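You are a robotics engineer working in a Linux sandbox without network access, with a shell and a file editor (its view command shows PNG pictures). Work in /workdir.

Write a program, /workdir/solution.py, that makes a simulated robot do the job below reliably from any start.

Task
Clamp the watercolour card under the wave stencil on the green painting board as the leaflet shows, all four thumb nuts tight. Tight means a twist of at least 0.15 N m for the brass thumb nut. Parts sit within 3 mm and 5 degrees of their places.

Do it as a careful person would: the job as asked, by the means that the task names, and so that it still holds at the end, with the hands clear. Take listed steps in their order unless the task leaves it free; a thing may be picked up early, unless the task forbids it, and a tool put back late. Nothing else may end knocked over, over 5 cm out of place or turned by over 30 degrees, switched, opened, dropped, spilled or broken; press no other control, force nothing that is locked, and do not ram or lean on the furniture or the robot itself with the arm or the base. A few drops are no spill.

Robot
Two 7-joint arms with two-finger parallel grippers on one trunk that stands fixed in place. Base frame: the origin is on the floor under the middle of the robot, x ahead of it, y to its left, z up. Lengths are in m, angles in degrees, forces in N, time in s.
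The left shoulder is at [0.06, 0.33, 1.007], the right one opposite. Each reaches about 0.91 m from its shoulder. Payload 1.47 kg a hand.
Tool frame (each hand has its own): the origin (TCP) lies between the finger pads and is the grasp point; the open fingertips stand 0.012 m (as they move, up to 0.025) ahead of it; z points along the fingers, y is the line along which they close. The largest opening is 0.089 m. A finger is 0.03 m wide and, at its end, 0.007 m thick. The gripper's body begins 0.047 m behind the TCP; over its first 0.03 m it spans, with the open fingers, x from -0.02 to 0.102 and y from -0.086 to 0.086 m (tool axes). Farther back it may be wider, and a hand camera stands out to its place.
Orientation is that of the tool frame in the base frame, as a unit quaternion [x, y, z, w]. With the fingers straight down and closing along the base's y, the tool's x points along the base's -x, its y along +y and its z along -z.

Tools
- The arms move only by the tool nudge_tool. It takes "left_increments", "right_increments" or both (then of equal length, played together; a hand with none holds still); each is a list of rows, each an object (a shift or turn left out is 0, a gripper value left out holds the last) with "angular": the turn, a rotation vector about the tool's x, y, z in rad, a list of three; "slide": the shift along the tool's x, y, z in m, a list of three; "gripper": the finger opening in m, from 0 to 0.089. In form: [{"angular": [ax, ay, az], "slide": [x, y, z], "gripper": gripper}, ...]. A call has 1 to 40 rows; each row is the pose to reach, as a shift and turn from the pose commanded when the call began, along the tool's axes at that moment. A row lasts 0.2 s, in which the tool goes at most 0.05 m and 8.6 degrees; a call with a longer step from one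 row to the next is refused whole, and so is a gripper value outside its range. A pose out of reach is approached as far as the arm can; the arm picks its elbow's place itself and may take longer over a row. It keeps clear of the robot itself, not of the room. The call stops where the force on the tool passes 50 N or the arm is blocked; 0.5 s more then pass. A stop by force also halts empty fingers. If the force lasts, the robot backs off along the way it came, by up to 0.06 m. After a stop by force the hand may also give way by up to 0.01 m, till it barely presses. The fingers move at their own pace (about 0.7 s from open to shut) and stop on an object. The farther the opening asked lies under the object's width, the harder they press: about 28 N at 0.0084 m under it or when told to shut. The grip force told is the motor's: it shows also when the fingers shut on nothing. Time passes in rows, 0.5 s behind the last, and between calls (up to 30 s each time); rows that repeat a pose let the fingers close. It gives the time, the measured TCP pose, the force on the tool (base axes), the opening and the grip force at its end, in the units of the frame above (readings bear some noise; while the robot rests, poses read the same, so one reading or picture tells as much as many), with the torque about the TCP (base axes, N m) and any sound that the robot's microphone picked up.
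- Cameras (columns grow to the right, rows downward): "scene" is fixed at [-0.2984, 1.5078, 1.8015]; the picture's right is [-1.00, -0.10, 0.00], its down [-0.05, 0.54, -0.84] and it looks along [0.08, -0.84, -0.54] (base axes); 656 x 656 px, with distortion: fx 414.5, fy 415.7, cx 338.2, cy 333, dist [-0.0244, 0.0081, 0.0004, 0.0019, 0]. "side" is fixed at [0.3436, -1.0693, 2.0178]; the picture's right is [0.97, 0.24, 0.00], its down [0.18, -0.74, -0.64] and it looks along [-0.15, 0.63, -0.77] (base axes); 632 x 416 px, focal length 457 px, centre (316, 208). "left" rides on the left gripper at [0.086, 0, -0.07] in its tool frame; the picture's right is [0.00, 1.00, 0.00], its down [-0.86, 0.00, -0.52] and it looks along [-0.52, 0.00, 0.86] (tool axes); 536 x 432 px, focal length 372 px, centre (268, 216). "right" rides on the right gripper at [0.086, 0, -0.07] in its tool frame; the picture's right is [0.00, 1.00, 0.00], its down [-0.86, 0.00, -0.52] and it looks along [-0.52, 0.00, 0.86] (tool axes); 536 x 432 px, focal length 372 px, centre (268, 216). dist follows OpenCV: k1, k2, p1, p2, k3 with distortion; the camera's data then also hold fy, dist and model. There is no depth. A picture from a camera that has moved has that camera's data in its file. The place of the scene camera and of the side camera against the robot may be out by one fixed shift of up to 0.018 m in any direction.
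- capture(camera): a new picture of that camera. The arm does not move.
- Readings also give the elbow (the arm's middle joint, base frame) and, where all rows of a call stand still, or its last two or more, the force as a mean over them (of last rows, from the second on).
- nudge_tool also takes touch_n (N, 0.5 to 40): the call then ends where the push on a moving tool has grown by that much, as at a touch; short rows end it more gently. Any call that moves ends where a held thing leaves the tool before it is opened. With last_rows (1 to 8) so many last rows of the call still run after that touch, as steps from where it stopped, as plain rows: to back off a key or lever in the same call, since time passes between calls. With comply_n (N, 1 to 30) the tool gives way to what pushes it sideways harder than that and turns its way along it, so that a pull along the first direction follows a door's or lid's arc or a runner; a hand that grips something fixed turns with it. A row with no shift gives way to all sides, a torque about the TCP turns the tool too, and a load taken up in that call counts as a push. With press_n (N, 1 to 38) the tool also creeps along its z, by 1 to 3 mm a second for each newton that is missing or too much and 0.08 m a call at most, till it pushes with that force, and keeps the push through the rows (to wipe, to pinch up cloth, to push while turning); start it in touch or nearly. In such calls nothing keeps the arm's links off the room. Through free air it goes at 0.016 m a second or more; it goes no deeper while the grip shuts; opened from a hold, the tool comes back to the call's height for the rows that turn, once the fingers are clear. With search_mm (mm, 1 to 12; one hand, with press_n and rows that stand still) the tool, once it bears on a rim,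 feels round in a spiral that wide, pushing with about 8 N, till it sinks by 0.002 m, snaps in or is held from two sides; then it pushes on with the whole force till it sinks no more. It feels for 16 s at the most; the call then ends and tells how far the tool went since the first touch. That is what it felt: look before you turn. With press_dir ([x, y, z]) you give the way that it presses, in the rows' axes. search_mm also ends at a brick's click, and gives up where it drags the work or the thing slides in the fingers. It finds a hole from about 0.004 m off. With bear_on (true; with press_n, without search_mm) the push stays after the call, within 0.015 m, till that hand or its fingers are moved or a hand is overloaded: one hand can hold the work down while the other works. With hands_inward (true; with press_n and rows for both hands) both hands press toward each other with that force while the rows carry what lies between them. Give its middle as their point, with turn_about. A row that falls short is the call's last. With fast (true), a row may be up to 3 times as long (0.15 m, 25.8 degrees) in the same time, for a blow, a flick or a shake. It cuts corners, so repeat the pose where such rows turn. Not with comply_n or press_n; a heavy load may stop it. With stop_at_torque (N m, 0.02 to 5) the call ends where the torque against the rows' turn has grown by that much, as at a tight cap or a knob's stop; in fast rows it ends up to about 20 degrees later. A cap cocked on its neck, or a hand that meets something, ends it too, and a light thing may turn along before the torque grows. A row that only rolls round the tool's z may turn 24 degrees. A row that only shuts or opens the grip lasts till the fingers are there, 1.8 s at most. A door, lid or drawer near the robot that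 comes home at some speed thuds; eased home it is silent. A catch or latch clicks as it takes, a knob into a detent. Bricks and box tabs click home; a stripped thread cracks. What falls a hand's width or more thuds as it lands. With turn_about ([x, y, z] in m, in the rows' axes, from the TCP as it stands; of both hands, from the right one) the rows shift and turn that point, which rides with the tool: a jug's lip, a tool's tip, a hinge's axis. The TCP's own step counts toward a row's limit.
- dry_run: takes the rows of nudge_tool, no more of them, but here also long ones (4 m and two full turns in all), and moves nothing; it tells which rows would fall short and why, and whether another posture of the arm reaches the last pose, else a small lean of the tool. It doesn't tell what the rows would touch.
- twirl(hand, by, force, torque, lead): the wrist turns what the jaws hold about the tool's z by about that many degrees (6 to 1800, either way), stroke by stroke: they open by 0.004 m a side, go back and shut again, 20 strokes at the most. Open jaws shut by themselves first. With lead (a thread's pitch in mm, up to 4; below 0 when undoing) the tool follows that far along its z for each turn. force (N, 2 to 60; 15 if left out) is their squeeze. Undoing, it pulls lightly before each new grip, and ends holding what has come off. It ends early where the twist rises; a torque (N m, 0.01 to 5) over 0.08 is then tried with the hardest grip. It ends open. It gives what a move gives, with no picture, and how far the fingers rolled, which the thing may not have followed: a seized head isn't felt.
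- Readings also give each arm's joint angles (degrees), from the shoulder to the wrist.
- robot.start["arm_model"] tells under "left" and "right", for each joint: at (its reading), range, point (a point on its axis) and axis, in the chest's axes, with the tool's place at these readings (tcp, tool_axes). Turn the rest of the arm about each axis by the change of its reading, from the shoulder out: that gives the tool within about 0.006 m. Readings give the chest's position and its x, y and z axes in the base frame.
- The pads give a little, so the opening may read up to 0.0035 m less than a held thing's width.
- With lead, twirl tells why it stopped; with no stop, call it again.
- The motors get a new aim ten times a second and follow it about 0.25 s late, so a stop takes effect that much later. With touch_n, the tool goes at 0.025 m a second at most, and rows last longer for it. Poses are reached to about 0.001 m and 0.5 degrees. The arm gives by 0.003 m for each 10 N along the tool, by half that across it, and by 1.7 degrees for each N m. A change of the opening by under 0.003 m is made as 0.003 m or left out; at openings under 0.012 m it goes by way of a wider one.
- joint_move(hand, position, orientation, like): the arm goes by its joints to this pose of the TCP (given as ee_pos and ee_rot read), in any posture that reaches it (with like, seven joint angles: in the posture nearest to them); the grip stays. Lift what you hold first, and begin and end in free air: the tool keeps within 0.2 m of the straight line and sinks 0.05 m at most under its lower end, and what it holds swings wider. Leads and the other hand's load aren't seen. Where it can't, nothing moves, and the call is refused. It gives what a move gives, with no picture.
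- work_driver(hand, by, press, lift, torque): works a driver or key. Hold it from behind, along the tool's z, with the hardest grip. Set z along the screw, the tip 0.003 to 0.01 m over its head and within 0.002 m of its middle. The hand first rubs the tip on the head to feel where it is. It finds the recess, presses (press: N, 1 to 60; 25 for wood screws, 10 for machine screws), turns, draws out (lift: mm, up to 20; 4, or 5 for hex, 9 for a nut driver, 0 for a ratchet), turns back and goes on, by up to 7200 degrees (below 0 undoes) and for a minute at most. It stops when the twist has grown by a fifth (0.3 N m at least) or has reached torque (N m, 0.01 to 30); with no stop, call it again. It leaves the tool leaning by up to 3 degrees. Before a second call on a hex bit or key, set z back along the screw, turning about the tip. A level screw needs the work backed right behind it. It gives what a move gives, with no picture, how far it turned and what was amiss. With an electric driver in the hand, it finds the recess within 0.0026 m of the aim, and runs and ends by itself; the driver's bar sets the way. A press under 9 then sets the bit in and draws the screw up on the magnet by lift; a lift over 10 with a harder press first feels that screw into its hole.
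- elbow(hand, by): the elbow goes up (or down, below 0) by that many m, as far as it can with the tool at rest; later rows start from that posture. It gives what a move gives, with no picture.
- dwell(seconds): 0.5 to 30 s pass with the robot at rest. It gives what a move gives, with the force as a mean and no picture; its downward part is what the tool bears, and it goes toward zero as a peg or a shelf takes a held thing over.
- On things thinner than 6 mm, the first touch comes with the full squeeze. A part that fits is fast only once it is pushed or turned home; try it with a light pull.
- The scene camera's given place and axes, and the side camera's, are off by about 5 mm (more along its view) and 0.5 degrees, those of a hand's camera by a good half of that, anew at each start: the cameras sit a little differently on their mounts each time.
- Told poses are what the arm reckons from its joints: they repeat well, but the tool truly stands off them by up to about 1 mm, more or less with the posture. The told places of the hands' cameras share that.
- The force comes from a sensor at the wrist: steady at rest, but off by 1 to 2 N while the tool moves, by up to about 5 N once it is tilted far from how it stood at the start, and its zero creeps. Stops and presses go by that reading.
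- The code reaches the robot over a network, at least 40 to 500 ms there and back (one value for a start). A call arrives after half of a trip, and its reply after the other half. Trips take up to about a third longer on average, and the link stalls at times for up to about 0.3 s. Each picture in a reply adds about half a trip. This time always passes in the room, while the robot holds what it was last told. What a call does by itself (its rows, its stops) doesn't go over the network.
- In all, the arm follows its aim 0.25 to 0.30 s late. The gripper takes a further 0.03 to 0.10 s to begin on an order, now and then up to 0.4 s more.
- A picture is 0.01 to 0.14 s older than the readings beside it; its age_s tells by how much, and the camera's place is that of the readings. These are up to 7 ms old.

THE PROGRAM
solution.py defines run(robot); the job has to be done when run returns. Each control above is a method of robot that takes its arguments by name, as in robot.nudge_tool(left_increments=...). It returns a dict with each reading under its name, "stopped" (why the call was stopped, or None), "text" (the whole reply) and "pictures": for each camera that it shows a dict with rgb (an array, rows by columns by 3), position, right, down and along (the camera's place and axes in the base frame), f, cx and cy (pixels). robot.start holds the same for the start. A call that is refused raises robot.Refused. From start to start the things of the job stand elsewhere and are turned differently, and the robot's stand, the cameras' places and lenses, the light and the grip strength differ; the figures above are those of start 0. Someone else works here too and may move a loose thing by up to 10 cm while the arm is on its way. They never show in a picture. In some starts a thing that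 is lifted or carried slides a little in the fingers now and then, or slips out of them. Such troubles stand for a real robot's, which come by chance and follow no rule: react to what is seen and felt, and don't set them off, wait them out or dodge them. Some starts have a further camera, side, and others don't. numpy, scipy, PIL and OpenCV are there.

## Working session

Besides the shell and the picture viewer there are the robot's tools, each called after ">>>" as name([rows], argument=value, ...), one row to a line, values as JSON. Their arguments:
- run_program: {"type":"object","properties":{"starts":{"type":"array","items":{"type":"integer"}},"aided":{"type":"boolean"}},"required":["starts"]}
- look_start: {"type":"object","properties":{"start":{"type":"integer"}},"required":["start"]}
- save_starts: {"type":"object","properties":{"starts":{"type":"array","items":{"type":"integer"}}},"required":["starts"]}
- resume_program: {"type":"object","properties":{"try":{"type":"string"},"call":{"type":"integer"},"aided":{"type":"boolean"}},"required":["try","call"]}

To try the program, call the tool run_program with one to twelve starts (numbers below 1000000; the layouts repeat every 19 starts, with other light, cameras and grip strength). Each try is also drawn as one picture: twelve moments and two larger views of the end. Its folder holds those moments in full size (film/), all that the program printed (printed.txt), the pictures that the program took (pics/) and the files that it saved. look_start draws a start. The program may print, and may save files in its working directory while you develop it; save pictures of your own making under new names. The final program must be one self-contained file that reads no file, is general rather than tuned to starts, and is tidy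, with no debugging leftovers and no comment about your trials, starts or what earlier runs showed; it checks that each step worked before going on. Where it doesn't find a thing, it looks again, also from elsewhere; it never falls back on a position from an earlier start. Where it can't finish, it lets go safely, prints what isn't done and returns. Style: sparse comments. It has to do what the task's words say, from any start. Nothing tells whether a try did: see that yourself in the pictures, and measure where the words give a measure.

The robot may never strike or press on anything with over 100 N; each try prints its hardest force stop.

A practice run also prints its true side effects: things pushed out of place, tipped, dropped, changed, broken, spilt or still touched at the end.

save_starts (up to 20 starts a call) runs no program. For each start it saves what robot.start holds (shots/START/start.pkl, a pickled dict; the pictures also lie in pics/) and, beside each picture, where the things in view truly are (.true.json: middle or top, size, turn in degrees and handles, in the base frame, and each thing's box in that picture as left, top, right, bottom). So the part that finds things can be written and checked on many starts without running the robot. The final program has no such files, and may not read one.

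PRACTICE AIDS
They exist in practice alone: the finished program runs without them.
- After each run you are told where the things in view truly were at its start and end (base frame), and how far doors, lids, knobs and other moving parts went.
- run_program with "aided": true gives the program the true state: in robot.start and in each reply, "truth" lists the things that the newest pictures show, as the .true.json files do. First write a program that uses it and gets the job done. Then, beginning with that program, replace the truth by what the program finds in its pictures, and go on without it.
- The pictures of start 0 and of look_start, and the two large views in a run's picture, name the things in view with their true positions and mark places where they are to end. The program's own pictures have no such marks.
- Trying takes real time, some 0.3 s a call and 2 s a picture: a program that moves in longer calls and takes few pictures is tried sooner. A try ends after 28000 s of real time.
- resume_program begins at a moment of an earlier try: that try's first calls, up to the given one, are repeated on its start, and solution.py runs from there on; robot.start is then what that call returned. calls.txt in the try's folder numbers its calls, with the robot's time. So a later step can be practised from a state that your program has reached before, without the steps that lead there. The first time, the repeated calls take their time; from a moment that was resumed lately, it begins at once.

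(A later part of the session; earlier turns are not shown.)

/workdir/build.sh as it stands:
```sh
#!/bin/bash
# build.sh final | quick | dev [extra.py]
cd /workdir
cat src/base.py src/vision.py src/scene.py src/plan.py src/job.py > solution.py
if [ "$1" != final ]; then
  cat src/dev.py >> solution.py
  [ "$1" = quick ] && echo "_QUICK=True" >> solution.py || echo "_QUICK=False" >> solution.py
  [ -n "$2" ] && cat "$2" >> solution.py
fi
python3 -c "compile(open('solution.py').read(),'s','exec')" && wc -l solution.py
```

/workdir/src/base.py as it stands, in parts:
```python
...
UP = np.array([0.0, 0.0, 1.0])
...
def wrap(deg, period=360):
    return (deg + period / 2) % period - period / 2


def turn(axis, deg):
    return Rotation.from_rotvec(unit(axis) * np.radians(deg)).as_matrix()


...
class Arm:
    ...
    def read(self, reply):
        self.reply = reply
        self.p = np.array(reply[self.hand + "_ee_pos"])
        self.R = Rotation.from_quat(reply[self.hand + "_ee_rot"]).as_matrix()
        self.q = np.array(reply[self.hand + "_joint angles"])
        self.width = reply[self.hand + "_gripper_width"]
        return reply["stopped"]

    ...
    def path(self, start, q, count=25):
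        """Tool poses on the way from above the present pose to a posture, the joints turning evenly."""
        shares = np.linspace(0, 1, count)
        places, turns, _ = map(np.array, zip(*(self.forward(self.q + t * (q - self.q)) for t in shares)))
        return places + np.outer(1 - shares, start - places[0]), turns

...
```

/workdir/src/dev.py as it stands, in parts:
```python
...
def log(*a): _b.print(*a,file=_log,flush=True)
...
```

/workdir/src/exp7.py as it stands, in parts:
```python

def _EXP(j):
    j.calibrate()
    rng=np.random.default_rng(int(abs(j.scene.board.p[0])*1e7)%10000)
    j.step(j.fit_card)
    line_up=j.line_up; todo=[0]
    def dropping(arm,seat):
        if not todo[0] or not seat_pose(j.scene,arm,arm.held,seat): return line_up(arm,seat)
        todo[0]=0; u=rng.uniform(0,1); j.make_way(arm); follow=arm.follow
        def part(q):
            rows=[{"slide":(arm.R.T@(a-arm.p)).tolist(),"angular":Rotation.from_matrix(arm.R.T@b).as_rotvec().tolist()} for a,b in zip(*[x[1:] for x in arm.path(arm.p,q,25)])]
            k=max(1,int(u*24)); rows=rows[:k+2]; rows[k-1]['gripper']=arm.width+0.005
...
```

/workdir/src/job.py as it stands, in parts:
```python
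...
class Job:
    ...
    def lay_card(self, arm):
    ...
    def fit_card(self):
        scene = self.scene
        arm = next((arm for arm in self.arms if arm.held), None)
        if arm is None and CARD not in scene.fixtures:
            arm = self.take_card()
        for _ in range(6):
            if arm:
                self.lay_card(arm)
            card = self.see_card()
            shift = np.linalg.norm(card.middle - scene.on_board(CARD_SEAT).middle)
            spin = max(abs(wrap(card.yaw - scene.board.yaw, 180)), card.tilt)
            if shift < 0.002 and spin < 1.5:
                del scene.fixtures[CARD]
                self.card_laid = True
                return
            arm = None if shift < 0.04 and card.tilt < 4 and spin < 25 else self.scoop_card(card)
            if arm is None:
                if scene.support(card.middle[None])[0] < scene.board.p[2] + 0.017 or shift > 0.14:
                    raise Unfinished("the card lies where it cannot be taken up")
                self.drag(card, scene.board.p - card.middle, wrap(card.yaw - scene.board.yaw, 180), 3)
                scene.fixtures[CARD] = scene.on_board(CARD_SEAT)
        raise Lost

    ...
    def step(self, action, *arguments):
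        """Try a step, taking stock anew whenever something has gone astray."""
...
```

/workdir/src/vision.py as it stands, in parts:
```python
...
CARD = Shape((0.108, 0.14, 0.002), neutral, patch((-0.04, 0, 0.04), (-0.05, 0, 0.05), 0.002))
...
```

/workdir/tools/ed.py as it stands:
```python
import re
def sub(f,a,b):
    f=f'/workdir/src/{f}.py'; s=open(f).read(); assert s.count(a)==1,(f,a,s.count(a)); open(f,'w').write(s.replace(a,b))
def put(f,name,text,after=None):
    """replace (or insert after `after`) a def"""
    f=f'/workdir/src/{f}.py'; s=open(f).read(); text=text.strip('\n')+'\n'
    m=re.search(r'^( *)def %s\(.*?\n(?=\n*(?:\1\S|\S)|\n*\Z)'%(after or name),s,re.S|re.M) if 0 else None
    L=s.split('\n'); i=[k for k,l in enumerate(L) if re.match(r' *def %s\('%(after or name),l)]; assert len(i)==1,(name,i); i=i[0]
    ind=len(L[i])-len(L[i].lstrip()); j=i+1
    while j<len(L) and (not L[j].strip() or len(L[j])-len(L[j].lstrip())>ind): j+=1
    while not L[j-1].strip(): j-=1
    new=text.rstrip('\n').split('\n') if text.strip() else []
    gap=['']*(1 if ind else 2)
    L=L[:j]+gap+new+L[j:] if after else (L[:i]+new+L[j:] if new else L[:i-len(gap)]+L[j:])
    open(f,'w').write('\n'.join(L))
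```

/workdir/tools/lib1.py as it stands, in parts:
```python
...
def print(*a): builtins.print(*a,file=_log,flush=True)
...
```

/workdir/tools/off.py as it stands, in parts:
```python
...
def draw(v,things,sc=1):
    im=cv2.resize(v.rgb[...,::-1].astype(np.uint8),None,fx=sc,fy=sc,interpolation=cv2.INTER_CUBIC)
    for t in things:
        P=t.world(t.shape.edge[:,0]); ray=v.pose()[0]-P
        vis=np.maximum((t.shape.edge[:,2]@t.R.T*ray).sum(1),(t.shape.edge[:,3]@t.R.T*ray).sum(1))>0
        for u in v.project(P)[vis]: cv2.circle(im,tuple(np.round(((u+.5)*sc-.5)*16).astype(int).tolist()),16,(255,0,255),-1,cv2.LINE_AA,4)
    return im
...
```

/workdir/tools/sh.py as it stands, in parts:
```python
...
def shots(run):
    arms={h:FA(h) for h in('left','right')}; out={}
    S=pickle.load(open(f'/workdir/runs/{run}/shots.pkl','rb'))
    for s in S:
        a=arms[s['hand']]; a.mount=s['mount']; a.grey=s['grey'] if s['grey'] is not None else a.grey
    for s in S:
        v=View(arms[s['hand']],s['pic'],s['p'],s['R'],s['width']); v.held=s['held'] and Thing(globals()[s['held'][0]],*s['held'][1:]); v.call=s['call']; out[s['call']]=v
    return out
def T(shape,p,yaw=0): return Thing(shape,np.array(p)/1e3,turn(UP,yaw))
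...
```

```bash
cd /workdir; tools/sm 032 60 | cut -c1-900
```

```text
== 032_start102 end 2565.1 cpu 199.624788137 
150:draw_rest 159:survey 302:drag 341:drag 379:drag 417:drag 454:drag 491:drag 514:survey 599:drag 638:drag 676:drag 714:drag 752:drag 790:drag 812:survey 895:drag 932:drag 970:drag 1008:drag 1046:drag 1084:drag 1106:survey 1197:drag 1235:drag 1316:search 1330:plan_drag 1660:SLIP 1660:SLIP 1660:!line_up 1660:!fit_part 1660:survey 1760:set_down 1991:set_down 2222:set_down 
== 032_start104 end 1447.8 cpu 87.762348085999 
330:note_hold 343:!refit_part 343:!pick_up 343:!fit_part 343:survey 865:set_down 1101:set_down 
== 032_start107 end 1370.6 cpu 56.540841844 
752:set_down 1167:plan_drag 1185:!refit_part 1185:survey 
== 032_start108 end 1390.3 cpu 55.528840751000 

== 032_start112 end 1556.7 cpu 112.04466755700 
245:plan_drag 338:note_hold 383:set_down 407:!refit_part 407:!pick_up 407:!fit_part 407:survey 929:set_down 1168:set_down 1459:plan_drag 1467:!refit_part 1467:survey 
== 032_start113 end 1277.0 cpu 61.900678668000 
723:set_down 954:set_down 
== 032_start114 end 1374.3 cpu 81.873816385999 
342:note_hold 349:!refit_part 349:!pick_up 349:!fit_part 349:survey 813:set_down 1060:set_down 
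== 032_start115 end 1571.1 cpu 101.807002475 
268:search 361:note_hold 367:!refit_part 367:!pick_up 367:!fit_part 367:survey 505:SLIP 505:!pick_up 505:!fit_part 505:survey 1000:set_down 1243:set_down 
== 032_start116 end 1308.6 cpu 55.610474711 
192:drag 368:search 950:set_down 
== 032_start117 end 1766.0 cpu 170.366223642 
261:plan_drag 417:!refit_part 417:!pick_up 417:!fit_part 417:survey 516:set_down 730:!refit_part 730:!pick_up 730:!fit_part 730:survey 824:!refit_part 824:!pick_up 824:!fit_part 824:survey 955:set_down 1194:set_down 1444:set_down 
== 032_start118 end 1344.8 cpu 48.119847348 
438:search 
== 032_start119 end 1699.4 cpu 135.48602273699 
236:plan_drag 299:!refit_part 299:!pick_up 299:!fit_part 299:survey 429:note_hold 450:note_hold 463:note_hold 484:note_hold 486:!pick_up 486:!fit_part 486:survey 580:note_hold 600:note_hold 613:note_hold 634:note_hold 636:drag 659:!pick_up 659:!fit_part 659:survey 1166:set_down 
```

```bash
cd /workdir && tools/lg 032_start102 200 1290 140 | grep "see_card\|> drag\|press_n\|= refit_board" | head -24; echo; tools/lg 032_start102 1150 1290 140 | grep "see_card\|> drag\|press_n\|= refit_board"; cat > /tmp/a.py <<'E'
import sys,glob,re; sys.path.insert(0,'/workdir/tools')
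from sh import *
run='032_start102'; V=shots(run); L=open(f'/workdir/runs/{run}/log.txt').read()
M=re.findall(r'#(\d+) += see_card <CARD \[(.*?)\] y(\S+)',L); ims=[]
for m in (M[0],M[3]):
    c=int(m[0]); cs=[k for k in V if k<=c][-2:]
    for k in cs: ims.append(draw(V[k],[T(CARD,list(map(float,m[1].split())),float(m[2]))],1))
cv2.imwrite('/workdir/view/a.png',np.vstack([np.hstack(ims[:2]),np.hstack(ims[2:])]))
E
python3 /tmp/a.py
```

```text
264#129 = refit_board <BOARD [682. -22.7 740. ] y152.2 t0.0 s0.68>
302#148 = refit_board <BOARD [684.6 -22.1 740. ] y152.1 t0.0 s0.85>
302#148 = see_card <CARD [681.2 -20.9 755.6] y152.1 t0.7 s0.75>
302#148 > drag (<CARD [681.2 -20.9 755.6] y152.1 t0.7 s0.75> [ 3.4 -1.2 -16.6] 0.0028 3)
323#156 = rows [press_n] right [683.7 -21.1 782.4] R(y-94 t0) F[-1.7 0.7 2.9] w0.0 J3 16 J7 -53 
341#168 = refit_board <BOARD [684.7 -22.1 740. ] y152.1 t0.0 s0.85>
341#168 = see_card <CARD [681.4 -21. 755.4] y152.1 t0.9 s0.76>
341#168 > drag (<CARD [681.4 -21. 755.4] y152.1 t0.9 s0.76> [ 3.3 -1.1 -16.4] 0.0192 3)
361#175 = rows [press_n] right [684.5 -21.9 782.3] R(y-94 t0) F[-1.6 1. 3. ] w0.0 J3 18 J7 -53 
379#187 = refit_board <BOARD [684.6 -22.3 740. ] y152.1 t0.0 s0.87>
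379#187 = see_card <CARD [681.3 -21.3 755.2] y152.1 t1.1 s0.77>
379#187 > drag (<CARD [681.3 -21.3 755.2] y152.1 t1.1 s0.77> [ 3.2 -1.1 -16.2] -0.0050 3)
398#194 = rows [press_n] right [684.4 -22.1 782.4] R(y-93 t0) F[-0.6 1.5 2.7] w0.0 J3 18 J7 -53 
417#206 = refit_board <BOARD [684.6 -22.1 740. ] y152.1 t0.0 s0.81>
417#206 = see_card <CARD [681.5 -21.1 755.3] y152.2 t1.2 s0.74>
417#206 > drag (<CARD [681.5 -21.1 755.3] y152.2 t1.2 s0.74> [ 3.2 -0.9 -16.3] 0.0801 3)
438#214 = rows [press_n] right [684.7 -21.7 782.4] R(y-94 t0) F[-1.5 0.9 2.8] w0.0 J3 -0 J7 -60 
454#224 = refit_board <BOARD [684.6 -22.2 740. ] y152.2 t0.0 s0.72>
454#224 = see_card <CARD [681.4 -21.3 755.9] y152.2 t1.1 s0.75>
454#224 > drag (<CARD [681.4 -21.3 755.9] y152.2 t1.1 s0.75> [ 3.2 -0.9 -16.9] -0.0418 3)
475#232 = rows [press_n] right [684.5 -22.1 782.4] R(y-93 t0) F[-0.4 0.9 2.6] w0.0 J3 4 J7 -59 
491#242 = refit_board <BOARD [684.6 -22.2 740. ] y152.2 t0.0 s0.88>
491#242 = see_card <CARD [681.6 -21. 755.5] y152.3 t1.1 s0.78>
491#242 > drag (<CARD [681.6 -21. 755.5] y152.3 t1.1 s0.78> [ 3. -1.2 -16.5] 0.1727 3)

1197#599 = refit_board <BOARD [684.9 -22.5 740. ] y152.2 t0.0 s0.87>
1197#599 = see_card <CARD [683. -21.5 755.4] y152.7 t1.4 s0.81>
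1197#599 > drag (<CARD [683. -21.5 755.4] y152.7 t1.4 s0.81> [ 2. -1. -16.4] 0.5438 3)
1218#607 = rows [press_n] right [684.8 -22. 782.5] R(y-94 t0) F[-1.1 0.4 3.5] w0.0 J3 10 J7 -56 
1235#618 = refit_board <BOARD [684.8 -22.2 740. ] y152.2 t0.0 s0.84>
1235#618 = see_card <CARD [683.1 -21.3 755.4] y152.8 t0.9 s0.80>
1235#618 > drag (<CARD [683.1 -21.3 755.4] y152.8 t0.9 s0.80> [ 1.8 -0.8 -16.4] 0.6167 3)
1256#626 = rows [press_n] right [685.1 -21. 782.4] R(y-94 t0) F[-1.3 0.3 2.5] w0.0 J3 13 J7 -54 
1274#638 = refit_board <BOARD [684.9 -22.3 740. ] y152.1 t0.0 s0.84>
1274#638 = see_card <CARD [683.3 -21.5 755.4] y152.8 t0.9 s0.82>
```

View /workdir/view/a.png

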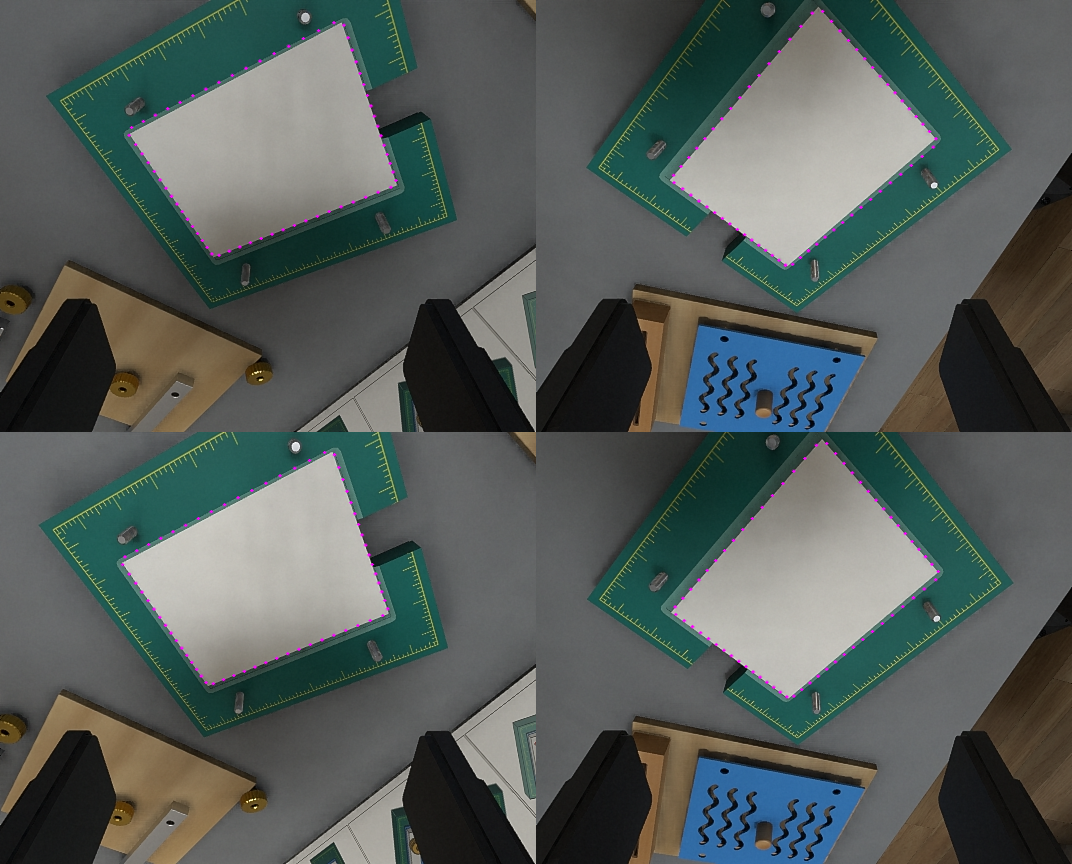

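```bash
cd /workdir && cat > /tmp/a.py <<'E'
import sys,glob,re; sys.path.insert(0,'/workdir/tools')
from sh import *
P=r'<%s \[(.*?)\] y(\S+) t(\S+) s([\d.]+)'
def g(m): return np.array(list(map(float,m[1].split()))),float(m[2]),float(m[3]),float(m[4])
for d in sorted(sum((glob.glob('/workdir/runs/%s*'%k) for k in sys.argv[1:]),[])):
    L=open(d+'/log.txt').read()
    if 'see_card' not in L: continue
    j=L.index('see_card'); i=L.rindex('> lay_card',0,j); seg=L[i:j+80]
    B=[g(m) for m in re.finditer(P%'BOARD',seg)]; c=g(re.search(P%'CARD',seg)); t=re.search(r'touch_n\] (\w+) \[(.*?)\] R\(y(\S+) t(\d+)\) F\[(.*?)\].*J7 \S+ (.{0,18})',seg)
    hand=np.array(list(map(float,t[2].split()))); b=B[-1]; R=turn(UP,b[1]); way=-np.sign(((hand-b[0])@R)[0]); f=lambda v:((v@R)[:2]*way).round(1)
    print(d[-12:],'fit err',f(B[0][0]-b[0]),'card',f(c[0]-b[0]),'z%.1f t%.1f'%(c[0][2],c[2]),'hand %.1f z%.1f'%(f(hand-b[0])[0],hand[2]),'t'+t[4],t[6][10:18],'drags',L.count('> drag (<CARD'))
E
python3 /tmp/a.py 031 032
```

```text
Traceback (most recent call last):
  File "/tmp/a.py", line 10, in <module>
    hand=np.array(list(map(float,t[2].split()))); b=B[-1]; R=turn(UP,b[1]); way=-np.sign(((hand-b[0])@R)[0]); f=lambda v:((v@R)[:2]*way).round(1)
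                                 ~^^^
TypeError: 'NoneType' object is not subscriptable
```

```bash
cd /workdir && sed -i 's/^    hand=np.array/    if not t: continue\n    hand=np.array/' /tmp/a.py && sed -i 's/t(\\d+)\\) F\\\[(.\*?)\\\]/t(\\d+)\\) F\\[(.*?)\\]/' /tmp/a.py && grep -A4 "> lay_card" runs/032_start104/log.txt | cut -c1-170 | head -6; python3 /tmp/a.py 031 032; cp /tmp/a.py tools/t23.py
```

```text
169#84 > lay_card (left)
175#87  = refit_board <BOARD [548.6  22.7 740. ] y65.2 t0.0 s0.76>
183#91  = rows ['touch_n'] left [543.3   9.5 820.6] R(y-24 t48) F[ 0.8 -1.1  0.2] w2.1 J3 16 J7 -133 stopped in row 18 (left hand): the force on the tool changed by as mu
211#104  = refit_board <BOARD [548.1  22.5 740. ] y65.2 t0.0 s0.84>
211#104 = see_card <CARD [547.8  22.4 755.7] y65.2 t0.5 s0.87>
```

```bash
cd /workdir && sed -i "s/touch_n\\\\\] (/touch_n'\\\\] (/; s/re.search(r'touch_n'/re.search(r'touch_n./; s/t\[6\]\[10:18\]/t[6][:4]/" tools/t23.py && python3 tools/t23.py 031 032
```

```text
031_start100 fit err [-0.7  0.4] card [-0.1 -0.1] z755.7 t0.4 hand -14.3 z815.4 t48   drags 0
031_start101 fit err [-0.8 -0.1] card [-0.3  0.2] z755.7 t0.3 hand -14.6 z815.6 t48   drags 0
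031_start103 fit err [-0.7  0.2] card [-3.5 -0.2] z756.8 t1.2 hand -14.5 z815.4 t48   drags 1
031_start104 fit err [ 0.4 -0. ] card [-0.  -0.4] z755.7 t0.5 hand -13.0 z818.3 t48 stop drags 0
031_start105 fit err [-1.3 -8.2] card [ 5.1 -9.3] z758.3 t1.4 hand -15.0 z826.7 t48 stop drags 1
031_start106 fit err [-0.8 -0.2] card [-0.7 -0. ] z756.5 t0.7 hand -13.4 z815.7 t48   drags 0
031_start108 fit err [-0.3  5.6] card [-1.2 -0.8] z757.5 t1.2 hand -13.4 z817.1 t48 stop drags 1
031_start109 fit err [-0.5  1.4] card [-0.6  0.6] z755.8 t0.7 hand -14.5 z822.7 t48 stop drags 0
031_start110 fit err [-0.1  4.1] card [0.9 5.5] z757.6 t1.0 hand -14.0 z816.5 t48   drags 1
031_start111 fit err [-0.4  0. ] card [-0.1 -0.5] z755.7 t0.2 hand -13.3 z815.5 t48   drags 0
032_start102 fit err [-2.  -1.7] card [-3.6 -0.5] z755.6 t0.7 hand -15.5 z814.9 t48   drags 20
032_start104 fit err [ 0.4 -0.4] card [-0.2  0.2] z755.7 t0.5 hand -13.8 z820.6 t48 stop drags 0
032_start107 fit err [0.6 0. ] card [0.1 0.1] z756.4 t0.3 hand -13.1 z816.6 t48 stop drags 0
032_start108 fit err [-0.3 -0.7] card [-0.2  0.1] z756.3 t0.2 hand -13.4 z815.8 t48   drags 0
032_start112 fit err [-0.6 -0.2] card [0.4 0.1] z756.1 t0.2 hand -13.9 z816.3 t48   drags 0
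032_start113 fit err [-0.6  0.8] card [-0.5 -0.5] z755.9 t0.4 hand -14.2 z815.7 t48   drags 0
032_start114 fit err [-0.8  0.4] card [-0.4 -0.3] z756.1 t0.0 hand -13.9 z815.5 t48   drags 0
032_start115 fit err [-1.7  0.5] card [-0.  -0.1] z756.3 t0.0 hand -15.2 z815.9 t48   drags 0
032_start116 fit err [-0.1 -0. ] card [-5.2  0.2] z757.1 t1.4 hand -13.9 z815.2 t48   drags 1
032_start117 fit err [ 0.6 -1.4] card [-1.1  0.1] z755.3 t0.8 hand -13.6 z816.1 t48   drags 0
032_start118 fit err [-0.7  0.6] card [ 0.1 -0.6] z756.3 t0.2 hand -14.1 z815.7 t48 stop drags 0
032_start119 fit err [-2.6 -0.5] card [-0.1  0.2] z756.4 t0.1 hand -16.0 z815.8 t48   drags 0
```

```bash
cd /workdir && python3 - <<'E'
import sys; sys.path.insert(0,'tools')
from ed import *
sub('job','''        for _ in range(6):
            if arm:
                self.lay_card(arm)''','''        for force in (3, 6, 9, 12, 12, 12):
            if arm:
                self.lay_card(arm)''')
sub('job','if shift < 0.002 and spin < 1.5:','if shift < (0.002 if force < 9 else 0.0025) and spin < 1.5:')
sub('job','wrap(card.yaw - scene.board.yaw, 180), 3)','wrap(card.yaw - scene.board.yaw, 180), force)')
open('src/exp8.py','w').write('''def _EXP(j):
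    j.step(j.fit_card)
''')
E
tools/resume 032_start102 | cut -c1-100; ./build.sh quick src/exp8.py; tools/lg 032_start119 290 665 150 | grep -v "<REST\|<PLATE\|<LEAFLET\|<STENCIL\|<NUT\|refit_board\|<BOARD\|touch_n" | head -40
```

```text
[69, 79, 125, 135, 158, 177, 196, 216, 234, 252, 287, 309, 329, 348, 367, 386, 405, 438, 460, 479, 4
1873 solution.py
299#157 ! refit_part Lost line 1305
299#157 ! pick_up Lost line 1305
299#157 ! fit_part Lost line 1305
299#157 > survey ()
 <BAR [ 536.8 -339.3 740. ] y5.7 t0.0 s0.67>
 <BAR [ 552.9 -164.4 740. ] y80.8 t0.0 s0.60>
347#194 > fit_part (<BAR [-68. 0. 20.] y0.0 t0.0 s0.00>)
347#194 > pick_up (<BAR [ 552.9 -164.4 740. ] y80.8 t0.0 s0.60> <BAR [-68. 0. 20.] y0.0 t0.0 s0.00>)
378#202 = refit_part <BAR [ 552.9 -164.8 740. ] y80.6 t0.0 s0.78> 0.78
390#205 = note_hold True <BAR [-0.5 0. 28.2] y-90.0 t179.8 s0.78> w17.9
392#207 = refit_held <BAR [-0.4 0.6 28.3] y-90.0 t179.9 s0.68> pitch 0.1
395#210 = refit_held <BAR [ 0. 0.8 28.3] y-90.1 t179.9 s0.62> pitch 0.1
397#212 = line_up ([ 624.6 -107.5 788.3] R(y172 t0)) right [ 624.7 -107. 809.1] R(y172 t0) F[ 0.4 -0.4 -1.2] w17.9 J3 0 J7 29 
397#212 > lower_over_studs (right <BAR [-68. 0. 20.] y0.0 t0.0 s0.00> [ 624.6 -107.5 788.3] R(y172 t0))
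412#219 = check_seated <BAR [ 624.5 -107.1 760.8] y81.8 t0.0 s0.66>
412#219 > fit_part (<BAR [68. 0. 20.] y0.0 t0.0 s0.00>)
412#219 > pick_up (<BAR [ 536.8 -339.3 740. ] y5.7 t0.0 s0.67> None)
419#224 = refit_part <BAR [ 537. -339.2 740. ] y5.6 t0.0 s0.81> 0.81
429#227 = note_hold False None w0.0
442#235 = refit_part <BAR [ 545.1 -339.7 740.8] y-177.3 t1.1 s0.78> 0.78
450#238 = note_hold False None w0.0
455#243 = refit_part <BAR [ 548. -340.5 741.2] y-178.8 t1.3 s0.79> 0.79
463#246 = note_hold False None w0.0
476#253 = refit_part <BAR [ 545.6 -339.3 741.1] y1.4 t0.7 s0.81> 0.81
484#256 = note_hold False None w0.0
486#258 ! pick_up Lost line 1340
486#258 ! fit_part Lost line 1340
486#258 > survey ()
 <BAR [ 549.4 -339.8 740. ] y1.7 t0.0 s0.71>
 <BAR [ 625. -107.6 760. ] y82.0 t0.0 s0.00>
533#295 > fit_part (<BAR [68. 0. 20.] y0.0 t0.0 s0.00>)
533#295 > pick_up (<BAR [ 549.4 -339.8 740. ] y1.7 t0.0 s0.71> None)
570#302 = refit_part <BAR [ 549.3 -339.9 740. ] y1.4 t0.0 s0.79> 0.79
580#305 = note_hold False None w0.0
592#312 = refit_part <BAR [ 555.5 -339.3 740.6] y1.4 t1.2 s0.80> 0.80
600#315 = note_hold False None w0.0
605#320 = refit_part <BAR [ 561.6 -339.3 740.5] y2.2 t1.7 s0.80> 0.80
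613#323 = note_hold False None w0.0
626#331 = refit_part <BAR [ 565.2 -339.6 740. ] y-177.6 t0.0 s0.77> 0.77
634#334 = note_hold False None w0.0
```

```bash
cd /workdir && tools/lg 032_start119 412 720 150 | grep "touch_n\|drag\|draw_clear\|note_hold\|pick_up" | head -32; for r in 031_start100 023_start81 020_start62; do echo $r; tools/lg $r 250 700 150 | grep -A5 "pick_up (<BAR \[ 53[5-8]" | grep "pick_up\|touch_n\|note_hold" | head -3; done
```

```text
412#219 > pick_up (<BAR [ 536.8 -339.3 740. ] y5.7 t0.0 s0.67> None)
428#226 = rows [touch_n] right [ 533.4 -340.1 773.3] R(y-84 t8) F[ 0.1 -0.3 0. ] w36.0 J3 13 J7 -92 
429#227 = note_hold False None w0.0
449#237 = rows [touch_n] right [ 540.1 -339.9 773.5] R(y92 t9) F[ 0.4 -0.4 0.1] w36.0 J3 -1 J7 86 
450#238 = note_hold False None w0.0
462#245 = rows [touch_n] right [ 543.4 -340.3 774.6] R(y91 t9) F[ 0.3 -0.3 0. ] w36.0 J3 -2 J7 87 
463#246 = note_hold False None w0.0
482#255 = rows [touch_n] right [ 541.3 -338.6 773.6] R(y-89 t9) F[ 0.3 -0.4 0.2] w36.0 J3 14 J7 -86 
484#256 = note_hold False None w0.0
486#258 ! pick_up Lost line 1340
533#295 > pick_up (<BAR [ 549.4 -339.8 740. ] y1.7 t0.0 s0.71> None)
578#304 = rows [touch_n] right [ 545.8 -340.7 773.9] R(y91 t8) F[ 0.5 -0.3 0.1] w36.0 J3 6 J7 90 
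580#305 = note_hold False None w0.0
598#314 = rows [touch_n] right [ 551.5 -339.6 774.6] R(y-88 t9) F[ 0.5 -0.2 0. ] w36.0 J3 22 J7 -79 
600#315 = note_hold False None w0.0
612#322 = rows [touch_n] right [ 557.2 -339.7 773.7] R(y-88 t10) F[ 0.2 -0.4 -0.3] w36.0 J3 23 J7 -78 
613#323 = note_hold False None w0.0
632#333 = rows [touch_n] right [ 557.6 -339.8 771.9] R(y92 t16) F[ 0.5 0. -0.1] w25.6 J3 4 J7 86 
634#334 = note_hold False None w0.0
636#336 > draw_clear (<BAR [ 565.2 -339.6 740. ] y-177.6 t0.0 s0.77>)
636#336 > drag (<BAR [ 565.2 -339.6 740. ] y-177.6 t0.0 s0.77> [-40. 0. 0.] 0 6)
650#342 = rows [touch_n] right [ 565.3 -339.6 774.4] R(y-121 t0) F[ 0.7 0. -0.2] w0.0 J3 25 J7 -47 r11 TOUCH
659#345 ! pick_up Lost line 1340
703#383 > pick_up (<BAR [ 532.8 -339.7 740. ] y1.6 t0.0 s0.67> <BAR [68. 0. 20.] y0.0 t0.0 s0.00>)
031_start100
505#217 > pick_up (<BAR [ 535.6 -338. 740. ] y5.8 t0.0 s0.77> None)
525#223 = rows [touch_n] right [ 531.6 -339.9 776.9] R(y-85 t8) F[-0.4 0.9 0.7] w36.0 J3 -9 J7 -104 r14 TOUCH
528#225 = note_hold False None w0.0
023_start81
020_start62
```

```bash
cd /workdir && tools/resume 032_start102 158
```

```text
(no output)
```

>>> resume_program(try="032_start102", call=158, aided=true)

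```text
start 102: the program ran to its end; ended at 543 s after 111 calls; force stops 0; side effects: none; picture: runs/033_start102/film.png
truly, at the start (base frame, m): green painting board middle [0.684, -0.023, 0.759], turned 152.0 degrees; stiff watercolour card middle [0.794, 0.225, 0.806], turned -180.0 degrees; wave stencil middle [0.672, 0.225, 0.767], turned -90.0 degrees; clamp bar middle [0.757, -0.327, 0.753], turned 2.0 degrees; clamp bar middle [0.582, -0.367, 0.745], turned -180.0 degrees; brass thumb nut middle [0.657, -0.379, 0.751], turned -63.0 degrees; brass thumb nut middle [0.709, -0.293, 0.755], turned 163.0 degrees; brass thumb nut middle [0.586, -0.255, 0.747], turned -125.0 degrees; brass thumb nut middle [0.807, -0.207, 0.749], turned -24.0 degrees
truly, at the end (base frame, m): green painting board middle [0.684, -0.023, 0.759], turned 152.0 degrees; stiff watercolour card middle [0.682, -0.022, 0.756], turned -27.0 degrees; wave stencil middle [0.648, 0.225, 0.767], turned -90.0 degrees; clamp bar middle [0.757, -0.327, 0.753], turned 2.0 degrees; clamp bar middle [0.582, -0.367, 0.745], turned -180.0 degrees; brass thumb nut middle [0.657, -0.379, 0.751], turned -63.0 degrees; brass thumb nut middle [0.709, -0.293, 0.755], turned 163.0 degrees; brass thumb nut middle [0.586, -0.255, 0.747], turned -125.0 degrees; brass thumb nut middle [0.807, -0.207, 0.749], turned -24.0 degrees
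```

```bash
cd /workdir && ls && wc -l src/*.py && cat build.sh && ls runs 2>/dev/null | tail -30
```

```text
build.sh
pics
runs
shots
solution.py
src
start0
tools
view
  186 src/base.py
  104 src/dev.py
   13 src/exp1.py
   43 src/exp2.py
   10 src/exp3.py
    2 src/exp4.py
   26 src/exp5.py
   28 src/exp6.py
   36 src/exp7.py
    2 src/exp8.py
  676 src/job.py
  262 src/plan.py
  163 src/scene.py
  479 src/vision.py
 2030 total
#!/bin/bash
# build.sh final | quick | dev [extra.py]
cd /workdir
cat src/base.py src/vision.py src/scene.py src/plan.py src/job.py > solution.py
if [ "$1" != final ]; then
  cat src/dev.py >> solution.py
  [ "$1" = quick ] && echo "_QUICK=True" >> solution.py || echo "_QUICK=False" >> solution.py
  [ -n "$2" ] && cat "$2" >> solution.py
fi
python3 -c "compile(open('solution.py').read(),'s','exec')" && wc -l solution.py
027_start98
027_start99
028_start94
029_start93
030_start93
031_start100
031_start101
031_start102
031_start103
031_start104
031_start105
031_start106
031_start107
031_start108
031_start109
031_start110
031_start111
032_start102
032_start104
032_start107
032_start108
032_start112
032_start113
032_start114
032_start115
032_start116
032_start117
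032_start118
032_start119
033_start102
```

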